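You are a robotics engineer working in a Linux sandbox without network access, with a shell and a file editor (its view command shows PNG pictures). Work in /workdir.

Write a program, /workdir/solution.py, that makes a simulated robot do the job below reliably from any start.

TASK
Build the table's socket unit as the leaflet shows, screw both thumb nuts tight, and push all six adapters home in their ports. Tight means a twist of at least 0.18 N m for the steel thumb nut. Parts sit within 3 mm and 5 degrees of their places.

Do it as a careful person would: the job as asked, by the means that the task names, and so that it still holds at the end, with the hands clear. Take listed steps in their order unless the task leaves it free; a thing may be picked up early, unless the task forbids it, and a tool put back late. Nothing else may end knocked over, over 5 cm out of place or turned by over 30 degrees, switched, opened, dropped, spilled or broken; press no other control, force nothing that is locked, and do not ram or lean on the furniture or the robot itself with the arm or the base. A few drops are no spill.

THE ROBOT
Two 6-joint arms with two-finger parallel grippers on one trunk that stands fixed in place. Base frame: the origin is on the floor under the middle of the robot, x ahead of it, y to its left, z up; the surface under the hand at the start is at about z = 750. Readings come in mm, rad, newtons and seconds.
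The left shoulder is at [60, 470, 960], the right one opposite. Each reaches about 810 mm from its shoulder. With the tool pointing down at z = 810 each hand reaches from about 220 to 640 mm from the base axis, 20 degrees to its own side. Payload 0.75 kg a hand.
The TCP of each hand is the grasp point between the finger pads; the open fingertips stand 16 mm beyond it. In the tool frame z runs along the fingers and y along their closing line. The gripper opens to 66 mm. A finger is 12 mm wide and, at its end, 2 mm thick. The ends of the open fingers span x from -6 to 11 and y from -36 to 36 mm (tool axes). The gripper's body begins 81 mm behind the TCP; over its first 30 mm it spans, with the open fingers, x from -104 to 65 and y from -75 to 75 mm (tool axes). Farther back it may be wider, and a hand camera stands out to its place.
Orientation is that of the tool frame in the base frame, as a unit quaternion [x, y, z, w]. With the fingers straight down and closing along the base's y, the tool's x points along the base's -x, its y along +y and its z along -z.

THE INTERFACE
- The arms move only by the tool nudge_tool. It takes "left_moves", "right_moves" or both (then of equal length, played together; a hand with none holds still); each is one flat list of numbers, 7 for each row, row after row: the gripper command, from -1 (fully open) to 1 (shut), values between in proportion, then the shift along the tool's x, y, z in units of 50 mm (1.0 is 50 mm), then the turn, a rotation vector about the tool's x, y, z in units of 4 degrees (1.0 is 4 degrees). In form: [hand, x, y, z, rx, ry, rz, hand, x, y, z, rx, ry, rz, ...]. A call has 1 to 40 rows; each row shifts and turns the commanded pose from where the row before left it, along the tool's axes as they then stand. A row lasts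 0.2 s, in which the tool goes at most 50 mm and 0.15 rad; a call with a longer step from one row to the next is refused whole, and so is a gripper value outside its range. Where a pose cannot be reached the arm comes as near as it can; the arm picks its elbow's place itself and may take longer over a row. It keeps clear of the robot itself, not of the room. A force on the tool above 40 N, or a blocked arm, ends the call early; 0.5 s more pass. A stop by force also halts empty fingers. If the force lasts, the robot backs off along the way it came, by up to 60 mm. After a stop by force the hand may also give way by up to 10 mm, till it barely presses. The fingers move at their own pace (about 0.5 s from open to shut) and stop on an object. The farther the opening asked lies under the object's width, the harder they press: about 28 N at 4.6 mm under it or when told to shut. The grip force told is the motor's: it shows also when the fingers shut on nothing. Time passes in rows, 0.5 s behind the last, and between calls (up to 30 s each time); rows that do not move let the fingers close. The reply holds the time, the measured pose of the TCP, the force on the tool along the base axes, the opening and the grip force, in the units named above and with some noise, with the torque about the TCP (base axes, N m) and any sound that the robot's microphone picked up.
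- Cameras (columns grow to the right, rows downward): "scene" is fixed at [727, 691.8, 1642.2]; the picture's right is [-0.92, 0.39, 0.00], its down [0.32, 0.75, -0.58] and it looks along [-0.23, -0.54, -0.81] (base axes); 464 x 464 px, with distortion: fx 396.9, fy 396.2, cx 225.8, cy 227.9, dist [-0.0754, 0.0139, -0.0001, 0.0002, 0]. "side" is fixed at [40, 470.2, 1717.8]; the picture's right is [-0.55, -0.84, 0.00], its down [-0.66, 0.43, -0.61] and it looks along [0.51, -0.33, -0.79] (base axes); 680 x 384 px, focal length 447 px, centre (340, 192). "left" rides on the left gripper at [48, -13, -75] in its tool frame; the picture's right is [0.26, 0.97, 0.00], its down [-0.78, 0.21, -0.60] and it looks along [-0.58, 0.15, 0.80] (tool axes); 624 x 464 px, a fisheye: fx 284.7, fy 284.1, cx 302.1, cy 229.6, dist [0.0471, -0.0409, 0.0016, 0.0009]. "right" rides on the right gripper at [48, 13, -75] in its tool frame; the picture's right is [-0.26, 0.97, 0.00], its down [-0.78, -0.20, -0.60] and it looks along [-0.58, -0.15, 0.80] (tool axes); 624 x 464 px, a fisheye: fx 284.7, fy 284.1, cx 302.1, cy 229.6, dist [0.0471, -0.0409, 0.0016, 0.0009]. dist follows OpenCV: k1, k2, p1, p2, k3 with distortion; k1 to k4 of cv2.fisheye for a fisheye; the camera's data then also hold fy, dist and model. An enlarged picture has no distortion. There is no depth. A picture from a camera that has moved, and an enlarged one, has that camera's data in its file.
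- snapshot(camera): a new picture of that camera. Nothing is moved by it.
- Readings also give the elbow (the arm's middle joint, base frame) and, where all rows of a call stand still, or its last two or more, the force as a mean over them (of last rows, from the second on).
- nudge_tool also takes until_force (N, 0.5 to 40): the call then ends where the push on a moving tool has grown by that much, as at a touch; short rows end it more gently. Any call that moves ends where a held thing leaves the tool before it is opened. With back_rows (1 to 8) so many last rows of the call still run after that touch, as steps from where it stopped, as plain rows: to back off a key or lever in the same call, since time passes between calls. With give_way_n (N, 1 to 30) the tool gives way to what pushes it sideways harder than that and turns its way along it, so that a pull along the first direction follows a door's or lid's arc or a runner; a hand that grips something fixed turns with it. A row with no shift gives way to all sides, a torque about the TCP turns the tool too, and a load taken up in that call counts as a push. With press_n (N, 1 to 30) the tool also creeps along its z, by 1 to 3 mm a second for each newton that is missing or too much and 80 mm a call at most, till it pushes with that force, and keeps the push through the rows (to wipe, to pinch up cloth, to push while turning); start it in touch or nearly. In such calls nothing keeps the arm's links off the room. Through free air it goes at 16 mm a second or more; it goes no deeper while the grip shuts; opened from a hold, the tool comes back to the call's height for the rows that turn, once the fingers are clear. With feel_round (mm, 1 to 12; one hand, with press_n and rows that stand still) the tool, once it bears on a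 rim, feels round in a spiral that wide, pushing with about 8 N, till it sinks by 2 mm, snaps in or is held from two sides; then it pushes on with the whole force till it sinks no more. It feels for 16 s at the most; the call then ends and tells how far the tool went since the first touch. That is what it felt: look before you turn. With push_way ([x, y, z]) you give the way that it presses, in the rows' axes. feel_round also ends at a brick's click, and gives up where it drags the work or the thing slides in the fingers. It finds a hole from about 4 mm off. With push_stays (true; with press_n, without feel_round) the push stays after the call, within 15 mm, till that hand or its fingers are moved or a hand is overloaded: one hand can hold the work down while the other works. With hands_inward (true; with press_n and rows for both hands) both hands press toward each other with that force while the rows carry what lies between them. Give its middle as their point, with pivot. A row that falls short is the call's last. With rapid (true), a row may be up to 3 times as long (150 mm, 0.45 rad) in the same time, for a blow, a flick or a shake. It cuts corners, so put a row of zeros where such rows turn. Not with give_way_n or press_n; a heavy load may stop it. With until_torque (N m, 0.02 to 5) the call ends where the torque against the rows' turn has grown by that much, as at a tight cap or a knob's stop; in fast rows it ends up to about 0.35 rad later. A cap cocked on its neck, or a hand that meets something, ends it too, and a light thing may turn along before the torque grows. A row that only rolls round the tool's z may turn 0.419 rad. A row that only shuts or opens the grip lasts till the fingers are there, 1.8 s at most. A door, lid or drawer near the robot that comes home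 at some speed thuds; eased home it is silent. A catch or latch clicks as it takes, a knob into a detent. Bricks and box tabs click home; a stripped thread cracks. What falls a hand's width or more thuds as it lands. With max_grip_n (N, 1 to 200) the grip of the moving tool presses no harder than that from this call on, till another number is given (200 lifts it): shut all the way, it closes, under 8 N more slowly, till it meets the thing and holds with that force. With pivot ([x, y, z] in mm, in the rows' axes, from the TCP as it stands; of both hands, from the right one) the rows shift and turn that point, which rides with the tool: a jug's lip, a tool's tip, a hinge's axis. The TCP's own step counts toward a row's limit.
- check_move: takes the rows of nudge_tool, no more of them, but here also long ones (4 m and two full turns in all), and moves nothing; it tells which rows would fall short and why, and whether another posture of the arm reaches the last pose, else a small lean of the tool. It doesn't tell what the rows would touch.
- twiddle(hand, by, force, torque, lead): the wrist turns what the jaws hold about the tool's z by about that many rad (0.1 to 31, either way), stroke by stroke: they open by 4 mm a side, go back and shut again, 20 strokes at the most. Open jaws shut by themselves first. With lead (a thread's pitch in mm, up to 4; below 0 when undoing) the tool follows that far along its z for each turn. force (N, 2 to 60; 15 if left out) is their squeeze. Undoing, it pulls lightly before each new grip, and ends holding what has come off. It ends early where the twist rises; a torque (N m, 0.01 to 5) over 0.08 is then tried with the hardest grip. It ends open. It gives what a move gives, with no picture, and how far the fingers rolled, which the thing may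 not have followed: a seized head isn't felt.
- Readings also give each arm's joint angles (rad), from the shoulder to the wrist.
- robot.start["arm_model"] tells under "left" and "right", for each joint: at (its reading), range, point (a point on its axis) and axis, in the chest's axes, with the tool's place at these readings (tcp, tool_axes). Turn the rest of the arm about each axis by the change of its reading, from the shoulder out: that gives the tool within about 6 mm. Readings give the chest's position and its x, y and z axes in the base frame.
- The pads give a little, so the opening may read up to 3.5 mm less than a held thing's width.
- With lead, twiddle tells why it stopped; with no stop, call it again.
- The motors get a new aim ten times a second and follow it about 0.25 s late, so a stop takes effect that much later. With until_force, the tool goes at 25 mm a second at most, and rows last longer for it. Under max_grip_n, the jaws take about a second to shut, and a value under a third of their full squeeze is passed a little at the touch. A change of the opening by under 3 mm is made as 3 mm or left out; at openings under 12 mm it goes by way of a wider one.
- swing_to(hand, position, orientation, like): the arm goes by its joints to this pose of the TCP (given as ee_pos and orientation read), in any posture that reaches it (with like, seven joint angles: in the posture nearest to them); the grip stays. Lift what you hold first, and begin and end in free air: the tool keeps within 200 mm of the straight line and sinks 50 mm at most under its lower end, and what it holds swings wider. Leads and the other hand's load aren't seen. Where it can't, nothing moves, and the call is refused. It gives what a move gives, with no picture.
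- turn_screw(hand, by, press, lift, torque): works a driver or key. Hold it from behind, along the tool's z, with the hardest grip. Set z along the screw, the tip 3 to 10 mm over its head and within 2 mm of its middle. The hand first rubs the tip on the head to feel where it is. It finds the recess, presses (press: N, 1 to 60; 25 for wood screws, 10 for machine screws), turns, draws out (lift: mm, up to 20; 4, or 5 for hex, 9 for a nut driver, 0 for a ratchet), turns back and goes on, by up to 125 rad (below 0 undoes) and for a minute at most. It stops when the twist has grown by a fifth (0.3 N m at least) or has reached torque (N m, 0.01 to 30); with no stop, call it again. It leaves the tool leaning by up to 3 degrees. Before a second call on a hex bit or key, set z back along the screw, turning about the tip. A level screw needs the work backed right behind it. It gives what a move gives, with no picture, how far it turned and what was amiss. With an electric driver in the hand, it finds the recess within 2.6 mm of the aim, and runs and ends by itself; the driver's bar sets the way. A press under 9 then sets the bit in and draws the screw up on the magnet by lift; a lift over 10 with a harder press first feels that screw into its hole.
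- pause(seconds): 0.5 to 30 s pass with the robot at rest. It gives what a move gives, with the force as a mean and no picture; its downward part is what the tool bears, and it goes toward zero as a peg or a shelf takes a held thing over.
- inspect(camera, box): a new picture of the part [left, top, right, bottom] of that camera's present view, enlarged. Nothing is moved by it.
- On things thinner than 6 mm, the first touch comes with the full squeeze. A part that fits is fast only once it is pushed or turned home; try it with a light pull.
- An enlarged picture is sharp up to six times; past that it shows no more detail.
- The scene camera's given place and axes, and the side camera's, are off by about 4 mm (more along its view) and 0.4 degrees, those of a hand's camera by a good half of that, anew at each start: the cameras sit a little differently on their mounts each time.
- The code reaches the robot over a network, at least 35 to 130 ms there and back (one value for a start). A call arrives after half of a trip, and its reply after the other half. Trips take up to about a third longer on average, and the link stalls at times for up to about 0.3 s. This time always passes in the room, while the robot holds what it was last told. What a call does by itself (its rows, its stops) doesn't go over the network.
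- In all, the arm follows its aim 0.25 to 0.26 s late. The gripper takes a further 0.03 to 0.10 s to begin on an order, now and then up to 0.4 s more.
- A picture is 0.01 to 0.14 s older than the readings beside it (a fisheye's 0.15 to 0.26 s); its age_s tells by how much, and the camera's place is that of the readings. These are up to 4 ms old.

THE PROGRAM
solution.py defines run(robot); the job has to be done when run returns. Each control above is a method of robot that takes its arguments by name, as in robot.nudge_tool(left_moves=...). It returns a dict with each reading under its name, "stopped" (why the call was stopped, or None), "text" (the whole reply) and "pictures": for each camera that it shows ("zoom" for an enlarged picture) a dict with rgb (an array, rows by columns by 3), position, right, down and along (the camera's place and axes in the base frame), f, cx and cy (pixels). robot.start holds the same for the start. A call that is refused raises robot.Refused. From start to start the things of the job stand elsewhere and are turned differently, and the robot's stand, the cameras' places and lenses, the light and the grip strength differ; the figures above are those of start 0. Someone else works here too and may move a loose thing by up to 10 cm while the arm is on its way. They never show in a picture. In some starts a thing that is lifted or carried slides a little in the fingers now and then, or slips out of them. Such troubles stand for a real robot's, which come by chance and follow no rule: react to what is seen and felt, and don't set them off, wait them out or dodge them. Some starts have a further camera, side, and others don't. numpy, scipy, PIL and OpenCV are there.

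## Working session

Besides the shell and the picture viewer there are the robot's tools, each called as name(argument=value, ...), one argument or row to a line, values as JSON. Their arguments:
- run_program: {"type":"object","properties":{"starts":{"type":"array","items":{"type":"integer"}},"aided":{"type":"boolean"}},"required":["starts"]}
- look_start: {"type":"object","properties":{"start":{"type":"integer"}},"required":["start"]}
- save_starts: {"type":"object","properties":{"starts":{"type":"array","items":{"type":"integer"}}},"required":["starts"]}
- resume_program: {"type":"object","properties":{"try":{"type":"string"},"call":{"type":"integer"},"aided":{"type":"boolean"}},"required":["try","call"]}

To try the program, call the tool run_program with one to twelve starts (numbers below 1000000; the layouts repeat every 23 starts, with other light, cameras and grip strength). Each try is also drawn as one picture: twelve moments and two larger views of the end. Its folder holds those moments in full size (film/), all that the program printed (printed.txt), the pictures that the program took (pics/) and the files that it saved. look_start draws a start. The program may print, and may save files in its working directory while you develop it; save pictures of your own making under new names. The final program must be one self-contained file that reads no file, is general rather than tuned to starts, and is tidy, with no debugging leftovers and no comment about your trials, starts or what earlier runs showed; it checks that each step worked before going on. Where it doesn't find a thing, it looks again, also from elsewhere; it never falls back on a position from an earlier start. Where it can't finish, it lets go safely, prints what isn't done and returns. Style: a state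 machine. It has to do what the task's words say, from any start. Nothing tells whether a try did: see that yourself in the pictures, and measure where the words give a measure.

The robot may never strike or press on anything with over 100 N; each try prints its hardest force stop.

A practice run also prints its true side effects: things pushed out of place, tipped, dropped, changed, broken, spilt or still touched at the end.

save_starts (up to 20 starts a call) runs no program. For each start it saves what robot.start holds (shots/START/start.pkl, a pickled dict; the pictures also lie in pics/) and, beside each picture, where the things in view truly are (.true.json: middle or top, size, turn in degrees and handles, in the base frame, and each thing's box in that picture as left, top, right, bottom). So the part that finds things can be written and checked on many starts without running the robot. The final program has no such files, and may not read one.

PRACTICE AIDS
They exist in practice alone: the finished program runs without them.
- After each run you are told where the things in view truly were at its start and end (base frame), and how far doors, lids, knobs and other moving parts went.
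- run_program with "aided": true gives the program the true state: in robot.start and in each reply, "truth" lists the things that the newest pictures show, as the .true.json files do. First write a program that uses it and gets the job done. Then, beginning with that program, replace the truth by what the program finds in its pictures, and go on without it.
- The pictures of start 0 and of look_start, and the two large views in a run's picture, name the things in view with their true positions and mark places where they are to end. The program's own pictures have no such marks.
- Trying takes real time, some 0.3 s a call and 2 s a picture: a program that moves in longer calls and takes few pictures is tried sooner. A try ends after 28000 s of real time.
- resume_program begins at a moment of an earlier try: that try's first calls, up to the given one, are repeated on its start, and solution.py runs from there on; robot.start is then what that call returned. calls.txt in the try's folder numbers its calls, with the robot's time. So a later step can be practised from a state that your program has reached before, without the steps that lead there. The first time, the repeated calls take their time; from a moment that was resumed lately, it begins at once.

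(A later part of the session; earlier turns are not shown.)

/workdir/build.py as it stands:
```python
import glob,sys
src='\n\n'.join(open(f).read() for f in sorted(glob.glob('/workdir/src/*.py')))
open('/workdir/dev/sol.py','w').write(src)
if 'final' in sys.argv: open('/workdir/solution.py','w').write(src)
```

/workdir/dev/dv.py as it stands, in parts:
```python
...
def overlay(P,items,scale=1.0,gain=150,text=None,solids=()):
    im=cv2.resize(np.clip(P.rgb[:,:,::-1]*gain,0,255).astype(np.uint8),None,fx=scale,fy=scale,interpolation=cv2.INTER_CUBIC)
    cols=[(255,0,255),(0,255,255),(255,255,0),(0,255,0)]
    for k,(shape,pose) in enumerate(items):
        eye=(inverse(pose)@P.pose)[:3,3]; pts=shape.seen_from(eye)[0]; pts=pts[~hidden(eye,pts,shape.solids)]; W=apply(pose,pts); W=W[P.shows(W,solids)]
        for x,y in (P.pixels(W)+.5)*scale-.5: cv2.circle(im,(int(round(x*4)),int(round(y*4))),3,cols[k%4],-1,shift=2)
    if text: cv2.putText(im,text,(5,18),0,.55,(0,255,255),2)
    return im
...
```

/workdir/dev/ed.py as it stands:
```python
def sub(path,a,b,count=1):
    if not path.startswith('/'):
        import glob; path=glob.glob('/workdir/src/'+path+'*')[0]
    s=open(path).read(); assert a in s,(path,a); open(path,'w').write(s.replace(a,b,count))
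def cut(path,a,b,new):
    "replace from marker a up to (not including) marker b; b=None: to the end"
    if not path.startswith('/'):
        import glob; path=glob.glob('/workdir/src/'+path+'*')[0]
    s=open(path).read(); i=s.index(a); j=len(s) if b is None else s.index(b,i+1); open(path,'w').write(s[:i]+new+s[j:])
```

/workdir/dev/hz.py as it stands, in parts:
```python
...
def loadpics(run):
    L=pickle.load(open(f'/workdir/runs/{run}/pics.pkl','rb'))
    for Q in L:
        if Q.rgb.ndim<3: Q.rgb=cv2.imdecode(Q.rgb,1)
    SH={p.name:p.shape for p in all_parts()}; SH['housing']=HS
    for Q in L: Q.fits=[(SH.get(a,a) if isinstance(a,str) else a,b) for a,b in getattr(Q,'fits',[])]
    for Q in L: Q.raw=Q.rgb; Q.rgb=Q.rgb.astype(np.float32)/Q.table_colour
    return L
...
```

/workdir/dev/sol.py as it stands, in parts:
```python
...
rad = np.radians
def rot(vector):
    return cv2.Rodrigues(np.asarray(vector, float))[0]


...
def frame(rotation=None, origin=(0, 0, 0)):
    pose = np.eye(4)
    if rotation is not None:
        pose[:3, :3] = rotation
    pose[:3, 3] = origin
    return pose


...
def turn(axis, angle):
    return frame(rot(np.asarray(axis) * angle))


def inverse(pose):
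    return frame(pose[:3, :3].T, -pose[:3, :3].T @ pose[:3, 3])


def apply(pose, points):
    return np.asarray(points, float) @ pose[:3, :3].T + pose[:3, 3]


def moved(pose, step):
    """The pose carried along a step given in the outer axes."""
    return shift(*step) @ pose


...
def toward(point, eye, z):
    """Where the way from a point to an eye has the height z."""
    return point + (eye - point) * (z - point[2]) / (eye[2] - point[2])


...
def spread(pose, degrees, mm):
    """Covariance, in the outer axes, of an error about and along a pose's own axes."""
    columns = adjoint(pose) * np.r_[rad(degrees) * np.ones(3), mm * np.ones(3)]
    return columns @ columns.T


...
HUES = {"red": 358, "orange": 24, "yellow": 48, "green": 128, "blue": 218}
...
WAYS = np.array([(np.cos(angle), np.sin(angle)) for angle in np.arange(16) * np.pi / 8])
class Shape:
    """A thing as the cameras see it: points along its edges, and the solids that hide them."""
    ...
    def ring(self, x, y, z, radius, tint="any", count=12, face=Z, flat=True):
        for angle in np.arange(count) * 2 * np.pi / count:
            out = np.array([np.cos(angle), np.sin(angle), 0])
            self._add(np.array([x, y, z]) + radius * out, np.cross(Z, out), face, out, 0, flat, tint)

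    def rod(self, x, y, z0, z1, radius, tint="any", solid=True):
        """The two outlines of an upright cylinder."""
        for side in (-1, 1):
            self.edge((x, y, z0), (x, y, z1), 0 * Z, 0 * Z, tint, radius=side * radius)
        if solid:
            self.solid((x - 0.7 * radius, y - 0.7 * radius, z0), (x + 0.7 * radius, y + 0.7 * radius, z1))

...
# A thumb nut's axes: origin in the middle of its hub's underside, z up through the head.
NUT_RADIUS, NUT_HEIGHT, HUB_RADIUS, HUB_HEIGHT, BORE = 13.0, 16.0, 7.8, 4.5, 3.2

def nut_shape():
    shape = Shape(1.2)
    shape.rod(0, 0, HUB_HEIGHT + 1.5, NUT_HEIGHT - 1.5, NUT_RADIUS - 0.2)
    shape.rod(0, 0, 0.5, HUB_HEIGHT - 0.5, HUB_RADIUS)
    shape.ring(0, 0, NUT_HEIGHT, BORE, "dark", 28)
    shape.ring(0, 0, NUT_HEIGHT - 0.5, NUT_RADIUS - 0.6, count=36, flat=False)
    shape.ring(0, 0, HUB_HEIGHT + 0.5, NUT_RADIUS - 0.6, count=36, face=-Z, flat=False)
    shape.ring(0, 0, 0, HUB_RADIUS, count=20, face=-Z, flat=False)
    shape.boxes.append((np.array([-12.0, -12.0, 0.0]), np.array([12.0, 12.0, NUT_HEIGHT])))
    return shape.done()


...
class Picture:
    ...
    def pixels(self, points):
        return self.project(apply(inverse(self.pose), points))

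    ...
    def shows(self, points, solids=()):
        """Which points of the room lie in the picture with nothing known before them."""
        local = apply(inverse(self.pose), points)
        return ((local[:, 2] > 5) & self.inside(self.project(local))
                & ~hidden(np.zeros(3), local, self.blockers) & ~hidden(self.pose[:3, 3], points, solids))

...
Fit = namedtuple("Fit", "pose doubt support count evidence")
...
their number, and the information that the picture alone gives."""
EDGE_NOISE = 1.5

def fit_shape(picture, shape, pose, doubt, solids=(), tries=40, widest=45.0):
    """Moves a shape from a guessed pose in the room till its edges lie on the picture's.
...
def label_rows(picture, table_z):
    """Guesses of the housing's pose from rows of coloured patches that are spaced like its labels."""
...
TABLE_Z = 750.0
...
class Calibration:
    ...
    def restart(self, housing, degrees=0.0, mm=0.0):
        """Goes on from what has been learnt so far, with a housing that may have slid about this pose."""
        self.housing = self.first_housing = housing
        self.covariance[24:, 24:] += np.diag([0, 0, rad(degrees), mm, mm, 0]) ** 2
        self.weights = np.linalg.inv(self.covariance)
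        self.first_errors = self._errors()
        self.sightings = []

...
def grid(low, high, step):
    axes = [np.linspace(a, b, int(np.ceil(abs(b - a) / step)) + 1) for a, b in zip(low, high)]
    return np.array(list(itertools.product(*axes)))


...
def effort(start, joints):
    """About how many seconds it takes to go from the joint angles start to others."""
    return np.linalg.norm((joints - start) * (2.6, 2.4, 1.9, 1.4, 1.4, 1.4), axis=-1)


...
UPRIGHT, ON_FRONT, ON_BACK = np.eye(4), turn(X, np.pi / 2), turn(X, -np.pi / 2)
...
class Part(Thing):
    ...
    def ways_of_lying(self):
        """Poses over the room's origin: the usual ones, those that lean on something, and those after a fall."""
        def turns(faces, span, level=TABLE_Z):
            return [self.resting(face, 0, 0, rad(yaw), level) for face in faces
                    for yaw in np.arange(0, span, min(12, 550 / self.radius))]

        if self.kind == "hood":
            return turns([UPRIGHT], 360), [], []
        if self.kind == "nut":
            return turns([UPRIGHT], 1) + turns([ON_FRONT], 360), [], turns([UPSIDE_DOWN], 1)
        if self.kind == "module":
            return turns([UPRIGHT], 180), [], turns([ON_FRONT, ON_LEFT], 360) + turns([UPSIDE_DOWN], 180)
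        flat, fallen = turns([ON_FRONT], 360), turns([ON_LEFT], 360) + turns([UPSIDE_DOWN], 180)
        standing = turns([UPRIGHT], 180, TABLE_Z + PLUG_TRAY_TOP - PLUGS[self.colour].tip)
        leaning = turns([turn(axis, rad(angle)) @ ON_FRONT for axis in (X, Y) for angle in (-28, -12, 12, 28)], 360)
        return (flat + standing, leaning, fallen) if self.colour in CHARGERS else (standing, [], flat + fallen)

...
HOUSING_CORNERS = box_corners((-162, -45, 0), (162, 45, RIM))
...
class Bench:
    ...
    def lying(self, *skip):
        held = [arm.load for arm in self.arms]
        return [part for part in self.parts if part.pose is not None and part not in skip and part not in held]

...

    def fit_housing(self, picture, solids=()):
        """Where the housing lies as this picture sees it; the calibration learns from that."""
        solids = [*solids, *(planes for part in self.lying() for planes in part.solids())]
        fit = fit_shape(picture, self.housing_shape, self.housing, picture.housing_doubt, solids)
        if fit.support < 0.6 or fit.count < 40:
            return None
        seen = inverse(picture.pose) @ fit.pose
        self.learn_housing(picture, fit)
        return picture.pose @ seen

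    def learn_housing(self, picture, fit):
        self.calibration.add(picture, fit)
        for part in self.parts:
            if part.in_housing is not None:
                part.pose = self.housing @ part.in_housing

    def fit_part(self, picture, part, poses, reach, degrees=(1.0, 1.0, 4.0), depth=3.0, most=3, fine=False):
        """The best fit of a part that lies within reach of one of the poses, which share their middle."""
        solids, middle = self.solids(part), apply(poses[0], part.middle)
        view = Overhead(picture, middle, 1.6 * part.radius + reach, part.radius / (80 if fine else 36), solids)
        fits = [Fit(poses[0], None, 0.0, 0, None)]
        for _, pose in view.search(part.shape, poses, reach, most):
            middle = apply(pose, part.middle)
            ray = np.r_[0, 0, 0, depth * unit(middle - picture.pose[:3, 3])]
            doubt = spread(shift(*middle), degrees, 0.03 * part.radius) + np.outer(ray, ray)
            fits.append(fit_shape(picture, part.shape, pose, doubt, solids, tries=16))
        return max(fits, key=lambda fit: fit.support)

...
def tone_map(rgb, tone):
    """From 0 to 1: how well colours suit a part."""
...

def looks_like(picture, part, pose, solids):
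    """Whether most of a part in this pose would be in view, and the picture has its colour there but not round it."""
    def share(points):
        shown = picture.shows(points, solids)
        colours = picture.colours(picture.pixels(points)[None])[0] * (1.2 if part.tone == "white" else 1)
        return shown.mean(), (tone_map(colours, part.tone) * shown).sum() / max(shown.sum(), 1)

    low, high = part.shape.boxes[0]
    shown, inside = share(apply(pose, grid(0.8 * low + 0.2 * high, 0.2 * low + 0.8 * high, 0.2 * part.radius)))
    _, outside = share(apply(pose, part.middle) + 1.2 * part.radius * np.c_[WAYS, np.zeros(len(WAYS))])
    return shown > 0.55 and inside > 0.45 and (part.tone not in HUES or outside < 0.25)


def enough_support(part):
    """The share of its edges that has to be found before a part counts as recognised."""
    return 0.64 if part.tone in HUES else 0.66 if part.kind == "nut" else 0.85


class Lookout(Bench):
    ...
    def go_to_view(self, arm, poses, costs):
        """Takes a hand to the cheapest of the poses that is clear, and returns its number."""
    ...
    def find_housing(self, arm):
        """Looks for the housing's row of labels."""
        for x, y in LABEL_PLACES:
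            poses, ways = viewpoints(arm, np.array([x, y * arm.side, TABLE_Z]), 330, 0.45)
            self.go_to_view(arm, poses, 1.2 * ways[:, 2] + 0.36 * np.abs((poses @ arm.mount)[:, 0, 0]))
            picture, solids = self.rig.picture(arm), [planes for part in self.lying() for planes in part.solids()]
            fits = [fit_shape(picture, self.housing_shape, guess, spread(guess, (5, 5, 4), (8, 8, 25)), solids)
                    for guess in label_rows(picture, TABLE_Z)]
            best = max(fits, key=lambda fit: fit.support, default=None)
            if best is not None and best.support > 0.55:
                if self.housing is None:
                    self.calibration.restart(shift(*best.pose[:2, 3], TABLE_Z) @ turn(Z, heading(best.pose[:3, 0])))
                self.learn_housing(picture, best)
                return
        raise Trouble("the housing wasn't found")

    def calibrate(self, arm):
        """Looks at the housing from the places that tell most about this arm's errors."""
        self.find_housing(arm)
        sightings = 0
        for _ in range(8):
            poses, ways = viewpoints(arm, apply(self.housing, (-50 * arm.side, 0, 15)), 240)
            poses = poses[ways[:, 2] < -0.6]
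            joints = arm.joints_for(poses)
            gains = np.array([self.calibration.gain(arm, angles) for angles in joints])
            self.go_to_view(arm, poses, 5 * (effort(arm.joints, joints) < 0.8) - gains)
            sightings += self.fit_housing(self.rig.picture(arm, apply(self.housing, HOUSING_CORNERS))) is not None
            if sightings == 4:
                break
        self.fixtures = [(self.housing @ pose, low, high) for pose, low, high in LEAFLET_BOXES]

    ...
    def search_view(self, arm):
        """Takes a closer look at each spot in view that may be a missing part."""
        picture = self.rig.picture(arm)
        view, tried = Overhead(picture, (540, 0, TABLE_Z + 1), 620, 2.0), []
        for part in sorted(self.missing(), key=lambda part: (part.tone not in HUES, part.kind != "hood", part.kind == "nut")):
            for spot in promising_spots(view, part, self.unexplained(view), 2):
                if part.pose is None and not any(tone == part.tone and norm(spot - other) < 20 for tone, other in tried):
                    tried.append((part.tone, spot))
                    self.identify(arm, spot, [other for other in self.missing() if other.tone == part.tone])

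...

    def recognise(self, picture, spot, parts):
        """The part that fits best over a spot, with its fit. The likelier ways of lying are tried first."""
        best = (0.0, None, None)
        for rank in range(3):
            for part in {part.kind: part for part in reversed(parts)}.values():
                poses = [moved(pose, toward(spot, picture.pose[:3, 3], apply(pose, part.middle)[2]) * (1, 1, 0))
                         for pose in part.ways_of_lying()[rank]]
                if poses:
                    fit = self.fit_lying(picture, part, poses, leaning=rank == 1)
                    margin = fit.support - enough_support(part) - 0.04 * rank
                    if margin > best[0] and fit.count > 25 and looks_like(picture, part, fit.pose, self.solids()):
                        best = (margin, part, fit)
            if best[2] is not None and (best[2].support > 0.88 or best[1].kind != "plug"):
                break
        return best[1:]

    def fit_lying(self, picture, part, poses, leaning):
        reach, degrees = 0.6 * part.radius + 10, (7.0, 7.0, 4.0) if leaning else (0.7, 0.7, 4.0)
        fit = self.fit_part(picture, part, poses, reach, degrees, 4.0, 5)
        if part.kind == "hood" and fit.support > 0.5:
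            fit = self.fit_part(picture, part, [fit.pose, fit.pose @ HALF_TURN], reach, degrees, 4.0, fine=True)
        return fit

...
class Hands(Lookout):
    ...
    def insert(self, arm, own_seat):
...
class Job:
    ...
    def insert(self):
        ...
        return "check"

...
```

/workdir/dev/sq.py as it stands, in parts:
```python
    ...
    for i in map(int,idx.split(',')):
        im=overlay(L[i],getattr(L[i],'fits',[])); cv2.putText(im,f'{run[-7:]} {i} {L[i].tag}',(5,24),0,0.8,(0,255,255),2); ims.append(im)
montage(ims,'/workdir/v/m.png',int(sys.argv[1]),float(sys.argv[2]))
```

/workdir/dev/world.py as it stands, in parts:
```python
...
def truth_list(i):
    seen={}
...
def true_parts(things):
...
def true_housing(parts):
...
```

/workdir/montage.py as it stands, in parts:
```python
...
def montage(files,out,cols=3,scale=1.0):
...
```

View /workdir/v/m.png

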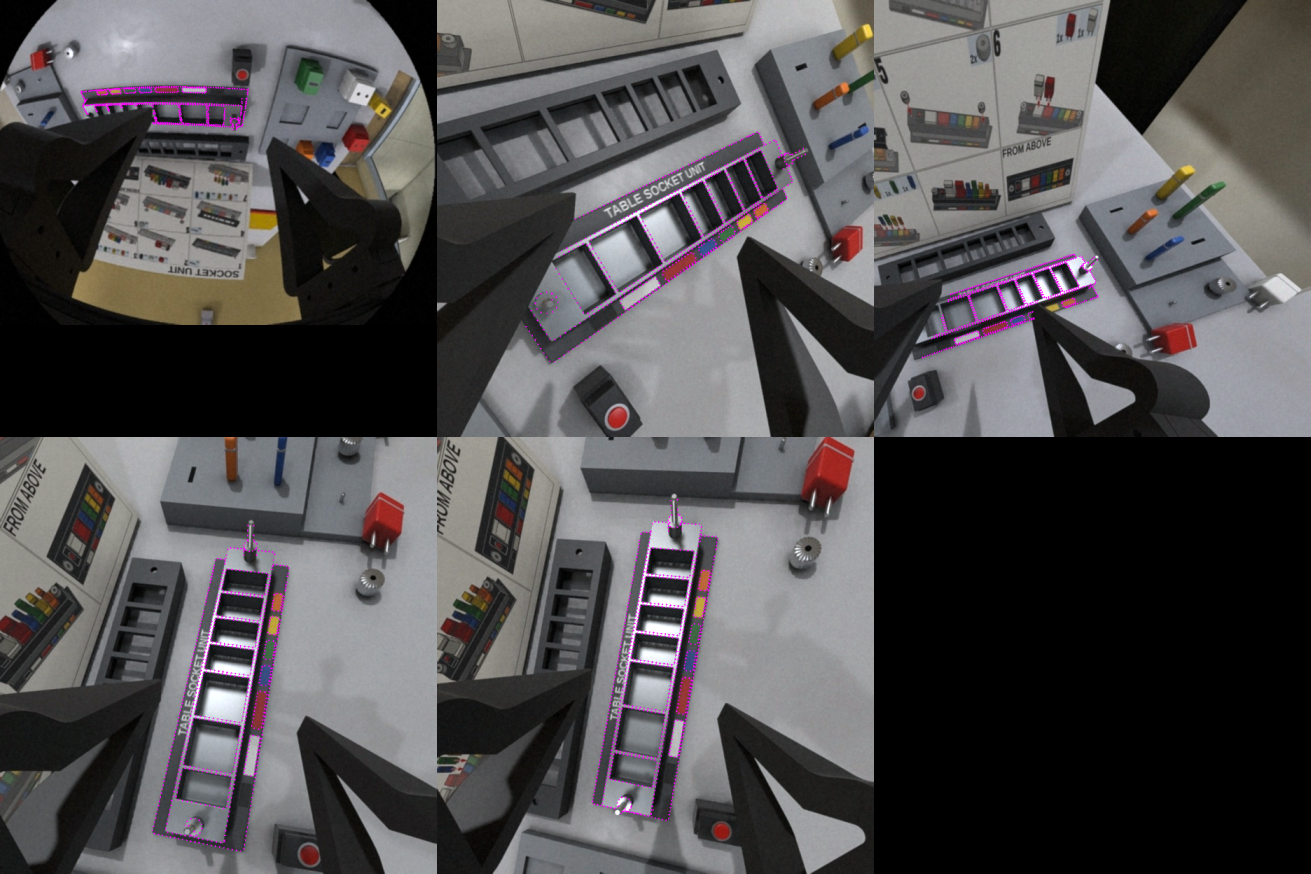

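```bash
cd /workdir/dev; python3 - <<'E'
from world import *
for i in range(23):
    T=truth_list(i); P=true_parts(T); H=true_housing(P)
    odd=[t for t in T if t['tilt'] not in(0,90) or (t['name']=='charger' and abs(t['centre'][2]-761)>1 and t['tilt'])]
    for t in odd: print(i,t['name'],t['centre'],'yaw',t['yaw'],'tilt',t['tilt'],t['foot_top_z'],'inH',apply(inverse(H),t['centre']).round())
E
cat mock.py p1.py pall.sh; python3 -c "
import json;print(json.load(open('/workdir/shots/5/pics/000_scene.true.json'))['things'][0])"
```

```text
1 charger [367.0, -481.0, 765.0] yaw 9.0 tilt 90 [750.0, 780.0] inH [ 381. -148.   15.]
2 charger [411.0, -196.0, 769.0] yaw 119.0 tilt 90 [758.0, 780.0] inH [ 296. -104.   19.]
4 charger [423.0, -313.0, 766.0] yaw -2.0 tilt 90 [750.0, 782.0] inH [ 213. -142.   16.]
5 charger [562.0, -176.0, 771.0] yaw -179.0 tilt 90 [750.0, 791.0] inH [176.  47.  21.]
7 charger [579.0, -183.0, 767.0] yaw -178.0 tilt 59 [741.0, 793.0] inH [183.  64.  17.]
8 charger [440.0, -411.0, 764.0] yaw -120.0 tilt 85 [748.0, 781.0] inH [411. -75.  14.]
9 charger [381.0, -322.0, 770.0] yaw -103.0 tilt 109 [750.0, 791.0] inH [ 222. -134.   20.]
10 charger [450.0, -417.0, 764.0] yaw -151.0 tilt 81 [747.0, 782.0] inH [417. -65.  14.]
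10 charger [378.0, -259.0, 768.0] yaw -100.0 tilt 103 [750.0, 787.0] inH [ 259. -137.   18.]
11 charger [376.0, -201.0, 768.0] yaw 167.0 tilt 101 [750.0, 785.0] inH [ 201. -139.   18.]
12 charger [395.0, -79.0, 763.0] yaw 24.0 tilt 77 [746.0, 781.0] inH [ 179. -120.   13.]
13 charger [391.0, -385.0, 769.0] yaw 59.0 tilt 90 [758.0, 780.0] inH [ 385. -124.   19.]
20 charger [398.0, -300.0, 769.0] yaw -165.0 tilt 90 [758.0, 780.0] inH [ 250. -117.   19.]
20 charger [383.0, -449.0, 765.0] yaw -178.0 tilt 71 [744.0, 785.0] inH [ 399. -132.   15.]
22 charger [373.0, -393.0, 766.0] yaw -178.0 tilt 90 [750.0, 782.0] inH [ 393. -142.   16.]
"""kinematic stand-in for catching plain bugs"""
from hz import *
class Mock:
    class Refused(Exception): pass
    def __init__(s,i):
        s.start=pickle.load(open(f'/workdir/shots/{i}/start.pkl','rb')); s.r=dict(s.start); s.arm={n:Arm(n,s.start) for n in('left','right')}; s.T={n:a.told for n,a in s.arm.items()}
        s.start['truth']=json.load(open(glob.glob(f'/workdir/shots/{i}/pics/*scene.true.json')[0]))['things']
    def out(s):
        for n,a in s.arm.items():
            q=a.joints_for(s.T[n]); assert not np.isnan(q).any(); q=q-a.sag(q); T=a.pose_at(q)
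            s.r[n+'_joint angles']=np.insert(q,2,0); s.r[n+'_ee_pos']=T[:3,3]; s.r[n+'_orientation']=Rotation.from_matrix(T[:3,:3]).as_quat()
        return dict(s.r)
    def swing_to(s,hand,position,orientation,like): s.T[hand]=frame(Rotation.from_quat(orientation).as_matrix(),position); return s.out()
    def nudge_tool(s,**k):
        for n in s.arm:
            for r in np.reshape(k.get(n+'_moves',[]),(-1,7)):
                assert norm(r[1:4])<=1 and norm(r[4:])*rad(4)<=.15
                s.T[n]=s.T[n]@frame(rot(r[4:]*rad(4)),r[1:4]*50); s.r['time_s']+=.2; s.r[n+'_width']=33*(1-r[0])
        return s.out()
import json
if __name__=='__main__':
    rig=Rig(Mock(0)); ob=BLIND
    for a in rig.arms:
        rig.sync(a); travel(rig,a,PARK,ob); print(fp(a.tool))
        poses,ways=viewpoints(a,np.array([530,20*a.side,760]),330); print(len(poses))
        T=first_clear(poses,effort(a.joints,a.joints_for(poses))+10*ways[:,2]+3*np.abs((poses@a.mount)[:,0,0]),ob,hand_balls(66),30); print(fp(T),(T@a.mount)[:3,2])
        t=time.time(); travel(rig,a,T,ob); print(time.time()-t,fp(a.tool),rig.reply['time_s'])
        rig.calibration.guess_housing(shift(515,0,750)@turn(Z,-np.pi/2)); print(rig.calibration.gain(a,a.joints))
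        print(rig.settle(a,moved(T,(1,2,3))),fp(a.tool))
from world import *
from mock import Mock
def desc(st,p):
    T=st.goal@st.grasp.pose; S=st.source@st.grasp.pose; tw=np.degrees(norm(rotvec(inverse(p)@st.source)))
    return f"{st.arm.name[0]}{st.grasp.width:.0f} {np.degrees(np.arccos(-S[2,2].clip(-1,1))):.0f}{'H' if S[2,0]>0 else 'L'}"+(f"~{tw:.0f}" if tw>1 else '')+f">{np.degrees(np.arccos(-T[2,2].clip(-1,1))):.0f}{'H' if T[2,0]>0 else 'L'}"
if __name__=='__main__':
  for i in map(int,sys.argv[1:]):
    b=Bench(Mock(i)); fill(b,i); out=[]; tm=0
    for p in b.parts:
        t=time.time(); up={'nut':8,'plug':0,'module':2.5,'hood':0}[p.kind]
        plan=plan_carries(p,b.arms,[b.housing@s@shift(z=up) for s in p.seats],b.spots(p),b.obstacles(p)); tm=max(tm,time.time()-t)
        out.append(p.colour[:3]+p.kind[0].upper()+' '+('|'.join(desc(s,q) for s,q in zip(plan,[p.pose]+[s.goal for s in plan])) if plan else 'NONE!!!')); p.pose=b.housing@p.seats[0]
    print(i,int(b.housing[1,3]),'%.1fs'%tm,'; '.join(out),flush=True)
cd /workdir/dev; python3 p1.py 0 1 2 3 4 5 6 7 8 9 10 11 > /tmp/a.txt & python3 p1.py 12 13 14 15 16 17 18 19 20 21 22 > /tmp/b.txt; wait; cat /tmp/a.txt /tmp/b.txt | python3 -c "
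import sys,re
for l in sys.stdin:
    h=l.split(' ',3); items=h[3].strip().split('; ')
    bad=[x for x in items if 'NONE' in x or x.count('|')>1 or re.search(r'(5[5-9]|6\d)[HL]',x) or re.search(r'~(1[1-9]|2\d|3\d)',x) and 'greH' not in x]
    print(*h[:3],'; '.join(bad))
"
{'name': 'switch module', 'centre': [388.0, 52.0, 772.0], 'size': [27.0, 45.0, 45.0], 'yaw': 61.0, 'tilt': 0, 'foot_top_z': [750.0, 795.0], 'box': [242, 256, 265, 285]}
```

```bash
cd /workdir/dev; grep -n "nut sup\|green plug sup\|load sup" ../runs/023_start17/log.txt | sed -n '1,200p' | cut -c1-110 | tail -45; cat > crop.py <<'E'
"crop.py cols RUN:idx,idx : zoom on the best fit of each picture, plain and with overlay"
from hz import *
from dv import overlay
from montage import montage
ims=[]
for a in sys.argv[2:]:
    run,idx=a.split(':'); L=loadpics(run)
    for i in map(int,idx.split(',')):
        P=L[i]; sh,pose=P.fits[0]; px=P.pixels(apply(pose,sh.points)); c=(px.min(0)+px.max(0))/2; h=(px.max(0)-px.min(0)).max()*0.62; s=190/h
        for items in([],[(sh,pose)]):
            im=overlay(P,items,s); im=cv2.getRectSubPix(im,(380,380),tuple(map(float,(c+.5)*s))); cv2.putText(im,f'{run[-7:]} {i}',(5,18),0,0.55,(0,255,255),1); ims.append(im)
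montage(ims,'/workdir/v/m.png',int(sys.argv[1]),1.0)
E
```

```text
130: 320.0     #48 load sup 0.97 n 89 change [-0.2  0.1  0.1] r[-0.02  0.31 -0.25] w 25.8 TRUE network module 
137: 351.7     #50 load sup 0.86 n 129 change [0.3 0.7 0.2] r[-0.28 -0.18 -0.23] w 44.1 TRUE network module [3
140: 357.6     #51 load sup 0.83 n 130 change [ 0.1  0.1 -0.2] r[ 0.51 -0.13  0.31] w 44.1 TRUE network module
151: 378.1     #53 load sup 0.77 n 95 change [ 0.4  0.  -0.8] r[-0.83 -1.64 -0.41] w 43.9 TRUE network module 
160: 399.7     #57 load sup 0.96 n 82 change [ 0.   0.1 -0.1] r[ 0.02 -0.09 -0.05] w 25.8 TRUE audio module [5
167: 429.4     #59 load sup 0.92 n 117 change [ 0.8  0.8 -0.3] r[ 0.21 -0.21  0.24] w 44.3 TRUE audio module [
170: 436.5     #60 load sup 0.91 n 117 change [ 0.2  0.  -0.2] r[-0.09 -0.04  0.05] w 44.3 TRUE audio module [
181: 448.9     #62 load sup 0.82 n 79 change [ 0.   0.  -0.1] r[ 0.1  -0.32  0.08] w 44.3 TRUE audio module [5
190: 475.4     #66 load sup 0.95 n 269 change [ 1.5 -0.3  0.4] r[2.63 0.54 1.19] w 8.4 TRUE socket hood [622.0
197: 505.8     #68 load sup 0.90 n 328 change [-0.4  0.2 -0.1] r[ 0.46 -0.33 -0.13] w 58.6 TRUE socket hood [2
200: 511.9     #69 load sup 0.94 n 328 change [-0.1 -0.1  0.1] r[-0.05  0.04  0.08] w 58.6 TRUE socket hood [5
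211: 525.0     #71 load sup 0.90 n 133 change [ 0.3 -0.2 -0.2] r[-0.03  0.17 -0.06] w 58.6 TRUE socket hood [5
217: 540.4     #74 right nut sup 0.66 n 87 moved [2.69 5.32 3.38] [-0.3  0.2 -3.2] TRUE steel thumb nut [420.0
220: 549.1     #75 load sup 0.60 n 75 change [0.6 1.1 0.4] r[-0.29  0.    0.04] w 24.6 TRUE steel thumb nut [4
223: 558.9     #76 load sup 0.66 n 75 change [ 0.1 -0.   0. ] r[0.26 0.21 0.  ] w 24.6 TRUE steel thumb nut [5
235: 577.2     #78 load sup 0.38 n 68 change [-0.9  0.3  2.6] r[-0.07  1.   -0.02] w 24.1 TRUE steel thumb nut
239: 582.8     #80 right nut sup 0.33 n 87 moved [-4.34  5.74 -0.58] [ 0.7  0.4 -9.5] TRUE steel thumb nut [51
245: 606.9     #82 left nut sup 0.74 n 78 moved [-2.35  4.17 -1.28] [ 0.3  0.6 -9. ] TRUE steel thumb nut [413
248: 616.1     #83 load sup 0.67 n 60 change [ 0.4  0.2 -2.7] r[-0.03  0.37  0.14] w 24.6 TRUE steel thumb nut
251: 629.8     #84 load sup 0.67 n 61 change [ 0.   0.  -0.2] r[ 0.13 -0.62  0.08] w 24.6 TRUE steel thumb nut
261: 640.7     #86 load sup 0.72 n 59 change [-0.2  0.3  1. ] r[ 0.19 -1.91  0.09] w 24.4 TRUE steel thumb nut
265: 646.2     #88 left nut sup 0.71 n 81 moved [-0.35 -0.65 -1.92] [ 0.6 -0.1 12.7] TRUE steel thumb nut [515
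286: 816.8     #91 load sup 0.90 n 142 change [0.3 0.9 0. ] r[-0.23  0.92  1.17] w 40.7 TRUE charger [707.0, -
293: 856.6     #93 load sup 0.81 n 172 change [1.2 0.2 0.1] r[-0.91 -0.04 -0.41] w 34.9 TRUE charger [315.0, -
296: 864.7     #94 load sup 0.82 n 171 change [-0.1  0.1  0.5] r[-0.06  0.61  0.02] w 34.9 TRUE charger [516.0
319: 906.1     #96 load sup 0.91 n 103 change [-3.6  0.  -4.5] r[-2.38 -1.76 -1.75] w 34.9 TRUE charger [510.0
328: 926.5     #100 load sup 0.94 n 61 change [-1.8  0.2 -0.3] r[0.   0.08 0.25] w 34.9 TRUE charger [372.0, -
331: 934.8     #101 load sup 0.92 n 61 change [-0.1  0.   0.4] r[0.1  0.05 0.12] w 34.9 TRUE charger [514.0, 2
349: 962.4     #103 load sup 0.92 n 62 change [ 1.1  0.1 -2.3] r[ 0.18  0.7  -0.43] w 34.9 TRUE charger [512.0
358: 986.4     #107 load sup 0.83 n 24 change [ 0.1  0.6 -0.3] r[ 0.08 -0.1   0.14] w 7.8 TRUE memory stick [4
361: 992.7     #108 load sup 0.78 n 24 change [-0.1 -0.   0.1] r[0.02 0.01 0.  ] w 7.8 TRUE memory stick [515.
374:1023.9     #110 load sup 0.68 n 26 change [2.3 0.1 1. ] r[-0.89 -1.79  0.87] w 7.8 TRUE memory stick [517.
387:1055.0     #112 load sup 0.46 n 27 change [ 0.9 -0.   0.1] r[ 0.05 -1.17 -0.02] w 7.8 TRUE memory stick [5
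404:1091.2     #114 load sup 0.28 n 25 change [-0.8  0.2 -0.1] r[ 0.22 -0.2  -0.03] w 8.0 TRUE memory stick [5
410:1099.9     #117 green plug sup 0.62 n 52 moved [ 1.02  5.45 -1.16] [-0.4  0.5  0.3] TRUE video receiver [5
413:1108.1     #118 load sup 0.64 n 36 change [ 0.3  0.6 -1.1] r[-0.43  0.81  0.12] w 9.9 TRUE video receiver 
416:1114.7     #119 load sup 0.66 n 36 change [-0.  0. -0.] r[ 0.06 -0.01  0.18] w 9.9 TRUE video receiver [51
430:1131.1     #121 load sup 0.60 n 36 change [ 0.2  0.1 -0.1] r[-0.15  0.56  0.11] w 9.9 TRUE video receiver 
434:1136.5     #123 green plug sup 0.82 n 50 moved [-5.76  2.08 -2.09] [1.1 3.2 0.1] TRUE video receiver [513.
439:1147.8     #125 load sup 0.89 n 64 change [-0.6  0.6  0.4] r[-0.94 -0.26 -0.2 ] w 16.0 TRUE network adapte
442:1153.5     #126 load sup 0.85 n 64 change [ 0.1  0.1 -0.3] r[ 0.06  0.01 -0.06] w 16.0 TRUE network adapte
456:1169.8     #128 load sup 0.71 n 65 change [1.  0.  0.6] r[ 0.09  4.12 -0.18] w 15.8 TRUE network adapter [
465:1186.0     #132 load sup 0.88 n 38 change [ 0.3  0.9 -0.5] r[-0.8   0.31 -0.2 ] w 10.9 TRUE audio receiver
468:1191.2     #133 load sup 0.84 n 38 change [ 0.1  0.1 -0.2] r[ 0.02  0.03 -0.01] w 10.7 TRUE audio receiver
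485:1217.6     #135 load sup 0.81 n 30 change [0.1 0.  0. ] r[-0.06 -1.35  0.13] w 10.7 TRUE audio receiver [5
```

```bash
cd /workdir/dev; python3 crop.py 4 023_start17:74,76,84,86,88,117,119,108
```

```text
(no output)
```

View /workdir/v/m.png

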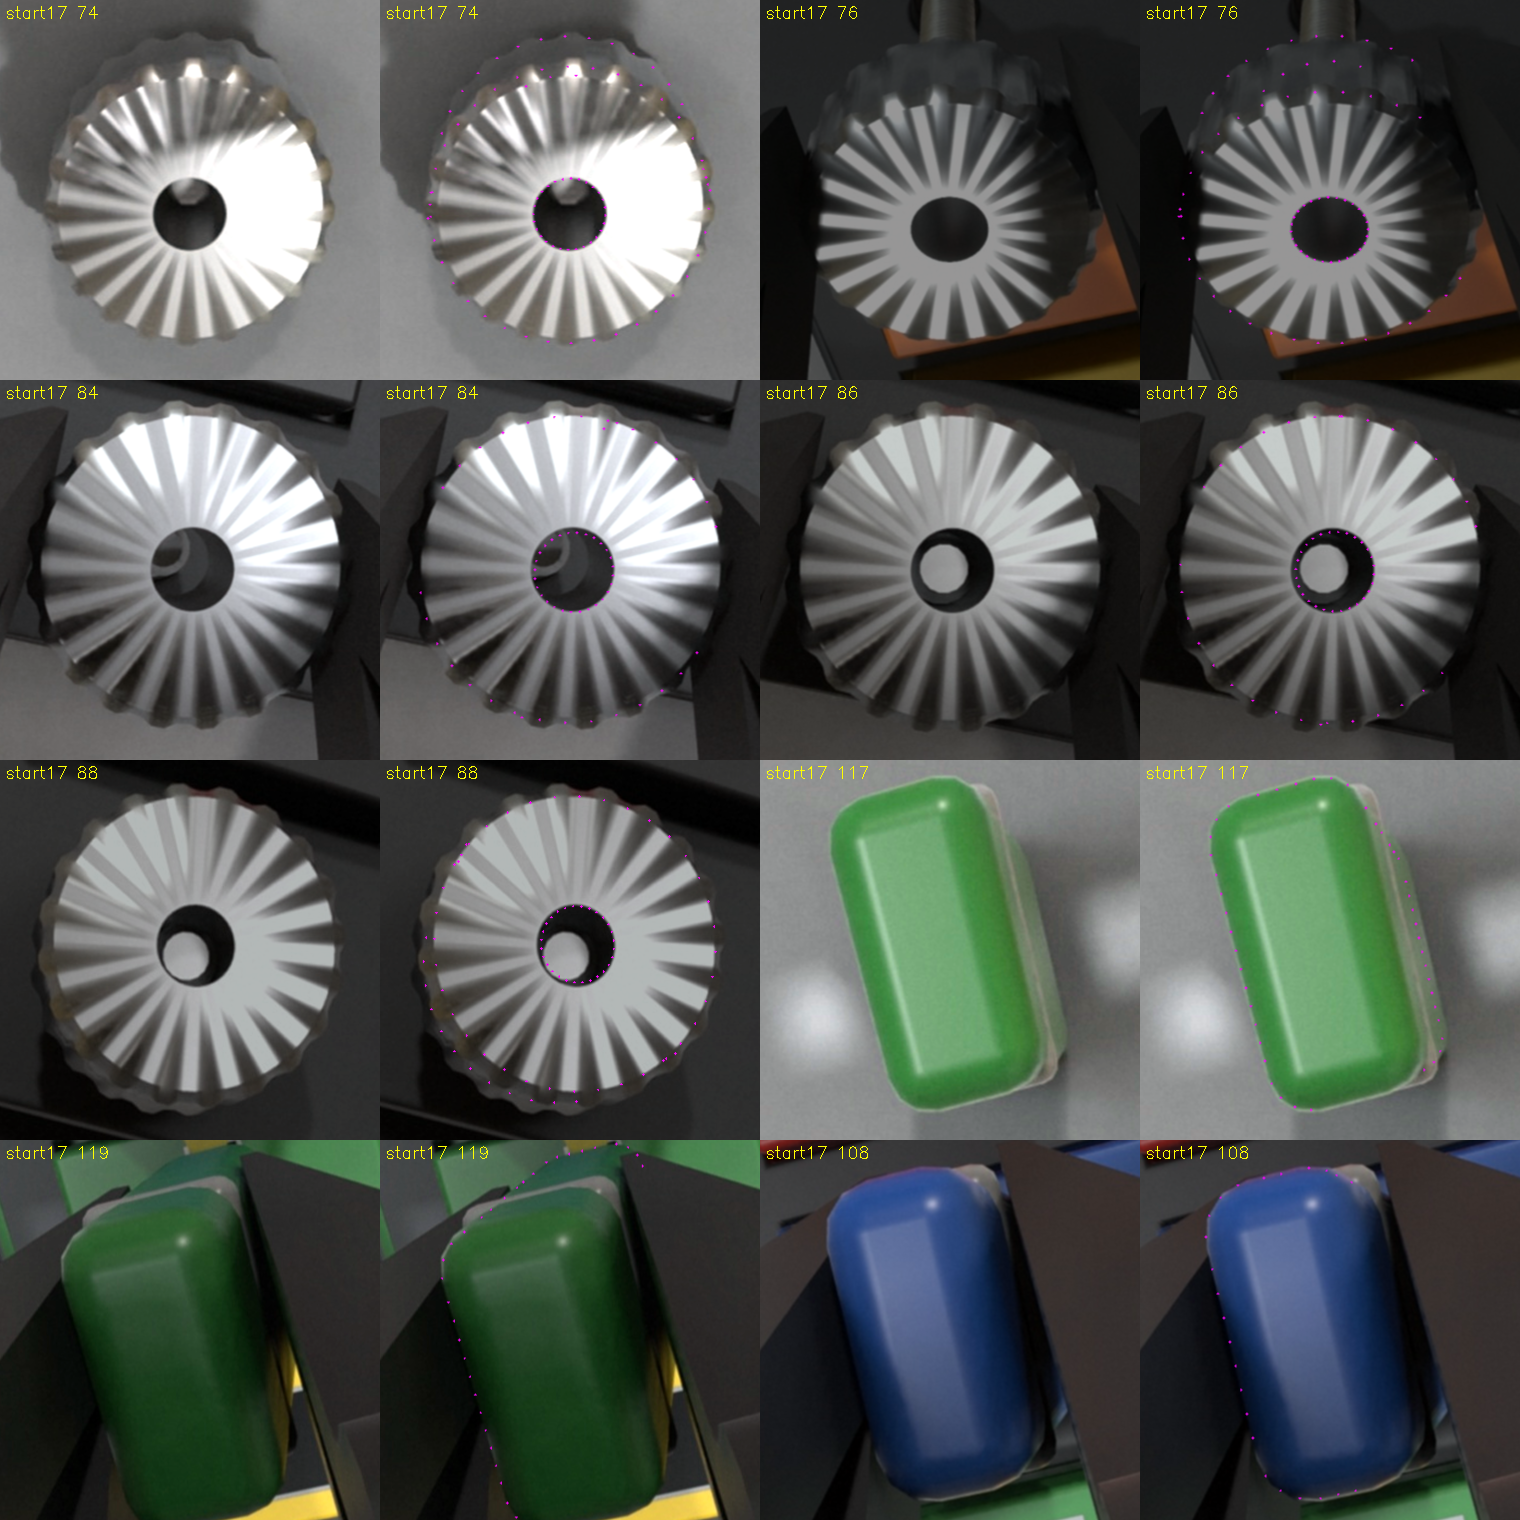

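```bash
cd /workdir/dev; cat > /tmp/e.py <<'E'
import sys; sys.path.insert(0,'/workdir/dev')
from ed import *
cut('20','NUT_RADIUS, NUT_HEIGHT','    shape.boxes.append((np.array([-12.0','''NUT_RADIUS, NUT_HEIGHT, HUB_RADIUS, HUB_HEIGHT, BORE = 13.0, 16.0, 7.8, 4.5, 3.35


def nut_shape():
    shape = Shape(1.2)
    shape.rod(0, 0, HUB_HEIGHT + 1.5, NUT_HEIGHT - 1.5, NUT_RADIUS - 0.2)
    shape.rod(0, 0, 0.5, HUB_HEIGHT - 0.5, HUB_RADIUS)
    shape.ring(0, 0, NUT_HEIGHT, BORE, "dark", 32)
    shape.ring(0, 0, NUT_HEIGHT, NUT_RADIUS - 0.85, count=44, flat=False)
    shape.ring(0, 0, HUB_HEIGHT + 0.4, NUT_RADIUS - 0.5, count=28, face=-Z, flat=False)
    shape.ring(0, 0, 0, HUB_RADIUS, count=20, face=-Z, flat=False)
''')
sub('55','''        leaning = turns([turn(axis, rad(angle)) @ ON_FRONT for axis in (X, Y) for angle in (-28, -12, 12, 28)], 360)''',
'''        leans = [X * angle for angle in (-28, -12, 12, 28)] + [Y * angle for angle in (-60, -36, -14, 14, 36, 60)]
        leaning = turns([frame(rot(rad(lean))) @ ON_FRONT for lean in leans], 360)''')
cut('70','    def fit_housing','    def learn_housing','''    def fit_housing(self, picture, solids=(), least=0.6):
        """Where the housing lies as this picture sees it; the calibration learns from that."""
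        solids = [*solids, *(planes for part in self.lying() for planes in part.solids())]
        fit = fit_shape(picture, self.housing_shape, self.housing, picture.housing_doubt, solids)
        if fit.support < 0.88:
            afresh = self.fit_by_labels(picture, solids)
            if afresh.support > max(fit.support + 0.08, 0.8):
                fit = afresh
                if self.surveyed:
                    self.housing_may_have_slid(10.0, 30.0)
        if fit.support < least or fit.count < 40:
            return None
        seen = inverse(picture.pose) @ fit.pose
        self.learn_housing(picture, fit)
        return picture.pose @ seen

    def fit_by_labels(self, picture, solids):
        fits = [fit_shape(picture, self.housing_shape, guess, spread(guess, (5, 5, 4), (8, 8, 25)), solids)
                for guess in label_rows(picture, TABLE_Z)]
        return max([NO_FIT] + [fit for fit in fits if fit.count > 150], key=lambda fit: fit.support)

    def housing_may_have_slid(self, degrees, mm):
        self.calibration.restart(self.housing, degrees, mm)

''')
sub('70','''        fits = [Fit(poses[0], None, 0.0, 0, None)]''','''        fits = [NO_FIT._replace(pose=poses[0])]''')
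sub('30','''EDGE_NOISE = 1.5''','''NO_FIT = Fit(None, None, 0.0, 0, None)
EDGE_NOISE = 1.5''')
cut('75','            picture, solids = self.rig.picture(arm), [planes','                if self.housing is None:','''            picture = self.rig.picture(arm)
            best = self.fit_by_labels(picture, [planes for part in self.lying() for planes in part.solids()])
            if best.support > 0.7:
''')
sub('75','''            self.go_to_view(arm, poses, 5 * (effort(arm.joints, joints) < 0.8) - gains)
            sightings += self.fit_housing(self.rig.picture(arm, apply(self.housing, HOUSING_CORNERS))) is not None
            if sightings == 4:
                break
''','''            again = sum(effort(earlier, joints) < 1.0 for earlier in visited)
            self.go_to_view(arm, poses, 5 * again - gains)
            visited.append(arm.joints)
            picture = self.rig.picture(arm, apply(self.housing, HOUSING_CORNERS))
            sightings += self.fit_housing(picture, least=0.84) is not None
            if sightings == 4:
                break
''')
sub('75','''        sightings = 0
''','''        sightings, visited = 0, [arm.joints]
''')
cut('75','def looks_like','def enough_support','''def body_points(part, pose):
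    low, high = part.shape.boxes[0]
    return apply(pose, grid(0.8 * low + 0.2 * high, 0.2 * low + 0.8 * high, 0.2 * part.radius))


def looks_like(picture, part, pose, solids):
    """Whether the picture has a part's colour where it would be in this pose, but not round it."""
    def colours_at(points):
        colours = picture.colours(picture.pixels(points)[None])[0][picture.shows(points, solids)]
        return colours * (1.2 if part.tone == "white" else 1)

    inside = colours_at(body_points(part, pose))
    outside = colours_at(apply(pose, part.middle) + 1.2 * part.radius * np.c_[WAYS, np.zeros(len(WAYS))])
    if len(inside) == 0 or tone_map(inside, part.tone).mean() < 0.45:
        return False
    if part.tone not in HUES or len(outside) == 0:
        return True
    as_bright = outside.max(1) > 0.65 * np.median(inside.max(1))
    return (tone_map(outside, part.tone) * as_bright).mean() < 0.25


''')
cut('75','    def recognise','    def fit_lying','''    def recognise(self, picture, spot, parts):
        """The part that fits best over a spot, with its fit. The likelier ways of lying are tried first."""
        best, solids = (0.0, None, NO_FIT), self.solids()
        for rank in range(3):
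            for part in {part.kind: part for part in reversed(parts)}.values():
                poses = [moved(pose, toward(spot, picture.pose[:3, 3], apply(pose, part.middle)[2]) * (1, 1, 0))
                         for pose in part.ways_of_lying()[rank]]
                if poses:
                    fit = self.fit_lying(picture, part, poses, leaning=rank == 1)
                    margin = fit.support - enough_support(part) - (0.0, 0.04, 0.12)[rank]
                    if margin > best[0] and fit.count > 25 and looks_like(picture, part, fit.pose, solids):
                        best = (margin, part, fit)
            if best[1] is not None and (best[2].support > 0.88 or best[1].kind != "plug"):
                break
        _, part, fit = best
        if part is None or picture.shows(body_points(part, fit.pose), solids).mean() < (0.5 if part.kind == "hood" else 0.7):
            return None, NO_FIT
        return part, fit

''')
E
python3 /tmp/e.py; cd ..; python3 build.py; cd dev; (python3 u7.py . 025_start{69,70,71,72,74,75} > /tmp/a.txt 2>&1 & python3 u7.py . 025_start{76,77,78,79,80} > /tmp/b.txt 2>&1; wait); cat /tmp/a.txt /tmp/b.txt
```

```text
025_start69; 6s; bluP 0.90 8,-4; greM 0.97 4,3; yelP 0.83 6,-0; oraP 0.83 7,0; greP 0.72 6,-1; blaM 0.96 5,2; MISS white#19; rigN 0.79 7,-2; rigN 0.83 6,2; redP 0.93 6,0; whiP 0.94 6,-1; redM 0.96 10,2; yelM 0.82 10,2; oraM 0.81 10,2; whiM 0.97 8,2; bluM 0.94 8,2; greH 0.95 8,1
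025_start70; 6s; redM 0.78 3,1; bluM 0.82 4,-1; greM 0.94 5,2; yelM 0.87 4,1; oraM 0.82 4,-0; blaM 0.94 3,1; whiM 0.99 4,-0; BAD rigN 0.70 33,2 t90/0#22; BAD rigN 0.70 89,-11 t90/0#27; BAD rigN 0.67 117,-14 t90/0#28; redP 0.91 5,-2; bluP 0.94 6,-3; greP 0.81 7,-2; yelP 0.80 7,-1; greH 0.88 3,2; whiP 0.95 5,-2; rigN 0.92 5,-3; oraP 0.83 4,-2; greH 0.87 4,1
025_start71; 8s; redP 0.94 4,-2; redM 0.86 1,1; bluM 0.84 2,4; greM 0.79 2,2; yelM 0.82 2,1; oraM 0.84 1,2; MISS grey#18; blaM 0.97 2,-1; MISS green#24; yelP 0.80 4,-2; oraP 0.80 3,-2; greH 0.97 0,-0; bluP 0.94 4,0; whiP 0.94 3,-5; rigN 0.86 3,-3; rigN 0.84 4,-1; whiM 0.98 3,2
025_start72; 6s; redM 0.96 4,3; bluM 0.77 2,-1; greM 0.88 4,3; yelM 0.83 3,2; oraM 0.87 2,2; blaM 0.96 4,1; whiM 0.96 1,1; rigN 0.91 3,-0; redP 0.93 4,-3; bluP 0.83 4,-2; MISS orange#27; greH 0.95 1,-0; greP 0.88 3,-2; yelP 0.87 4,-2; whiP 0.92 4,-2; rigN 0.88 2,-3
025_start74; 19s; redM 0.91 8,1; bluM 0.88 8,0; MISS green#13; yelM 0.84 6,1; oraM 0.79 9,-3; whiM 0.98 9,2; greM 0.76 7,1; MISS red#26; bluP 0.85 7,-1; greP 0.82 8,0; yelP 0.85 8,-1; oraP 0.82 6,-1; greH 0.98 7,-1; blaM 0.95 7,0; whiP 0.94 6,-0; rigN 0.91 8,-3; MISS white#42; rigN 0.84 5,-2; MISS white#45; MISS white#48; MISS white#51; MISS white#65
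025_start75; 5s; redM 0.91 2,2; bluM 0.88 2,-1; greM 0.93 3,4; yelM 0.85 4,2; oraM 0.86 3,2; blaM 0.95 4,0; whiM 0.96 1,2; whiP 0.96 6,-1; redP 0.85 8,-1; greH 0.92 6,0; bluP 0.83 7,-1; greP 0.84 7,-0; yelP 0.83 7,1; rigN 0.87 8,-2; rigN 0.86 9,3; oraP 0.77 7,2
025_start76; 8s; BAD redP 0.73 19,-8 t55/0#11; bluP 0.92 4,-4; greM 0.96 8,4; oraP 0.78 4,-3; greP 0.68 4,-1; greH 0.95 6,-0; whiP 0.97 5,-0 t58/59#21; rigN 0.86 4,1; rigN 0.82 4,0; redP 0.93 5,-2; yelP 0.69 5,-2; redM 0.88 5,-1; bluM 0.75 5,2; yelM 0.77 7,-2; oraM 0.80 11,-5; blaM 0.96 4,0; whiM 0.93 5,-0
025_start77; 5s; redM 0.98 5,3; bluM 0.80 9,-0; greM 0.82 8,3; yelM 0.88 4,2; oraM 0.84 7,3; blaM 0.95 7,3; whiM 0.97 7,3; rigN 0.82 4,0; bluP 0.90 7,-0; oraP 0.91 8,-1; greH 0.93 7,1; whiP 0.94 7,-0; redP 0.93 6,1 t84/85#33; greP 0.89 6,-1; yelP 0.77 6,-1; rigN 0.81 6,-0
025_start78; 8s; redM 0.86 6,4; bluM 0.76 7,3; greM 0.78 7,2; yelM 0.81 7,5; oraM 0.88 7,4; greH 0.88 4,1; whiM 0.96 7,3; redP 0.87 7,-3; bluP 0.85 7,-2; greP 0.66 8,-2; yelP 0.74 7,-3; oraP 0.69 7,-3; blaM 0.93 11,1; rigN 0.83 8,-2; rigN 0.84 7,-3; whiP 0.90 7,0 t109/109#40
025_start79; 9s; redM 0.86 5,1; yelM 0.93 6,0; MISS orange#14; blaM 0.92 6,1; whiM 0.97 6,2; rigN 0.87 5,1; bluM 0.81 6,3; BAD greM 0.92 8,-13 t4/0#27; oraM 0.67 5,0; MISS red#35; bluP 0.85 3,-2; greP 0.70 4,-0; yelP 0.86 4,1; greH 0.97 4,-1; whiP 0.89 4,0 t81/81#40; rigN 0.81 4,-0
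025_start80; 8s; redM 0.93 4,3; bluM 0.83 4,3; greM 0.87 5,3; oraM 0.82 5,3; blaM 0.92 7,3; whiM 0.97 5,4; redP 0.92 3,-3 t100/101#22; bluP 0.89 4,-2; oraP 0.83 5,-3; greH 0.92 4,-0; yelP 0.81 4,-0; greP 0.84 4,-1; whiP 0.95 2,2; rigN 0.94 3,-1; rigN 0.85 1,-3; yelM 0.84 5,4; yelM 0.82 5,3
```

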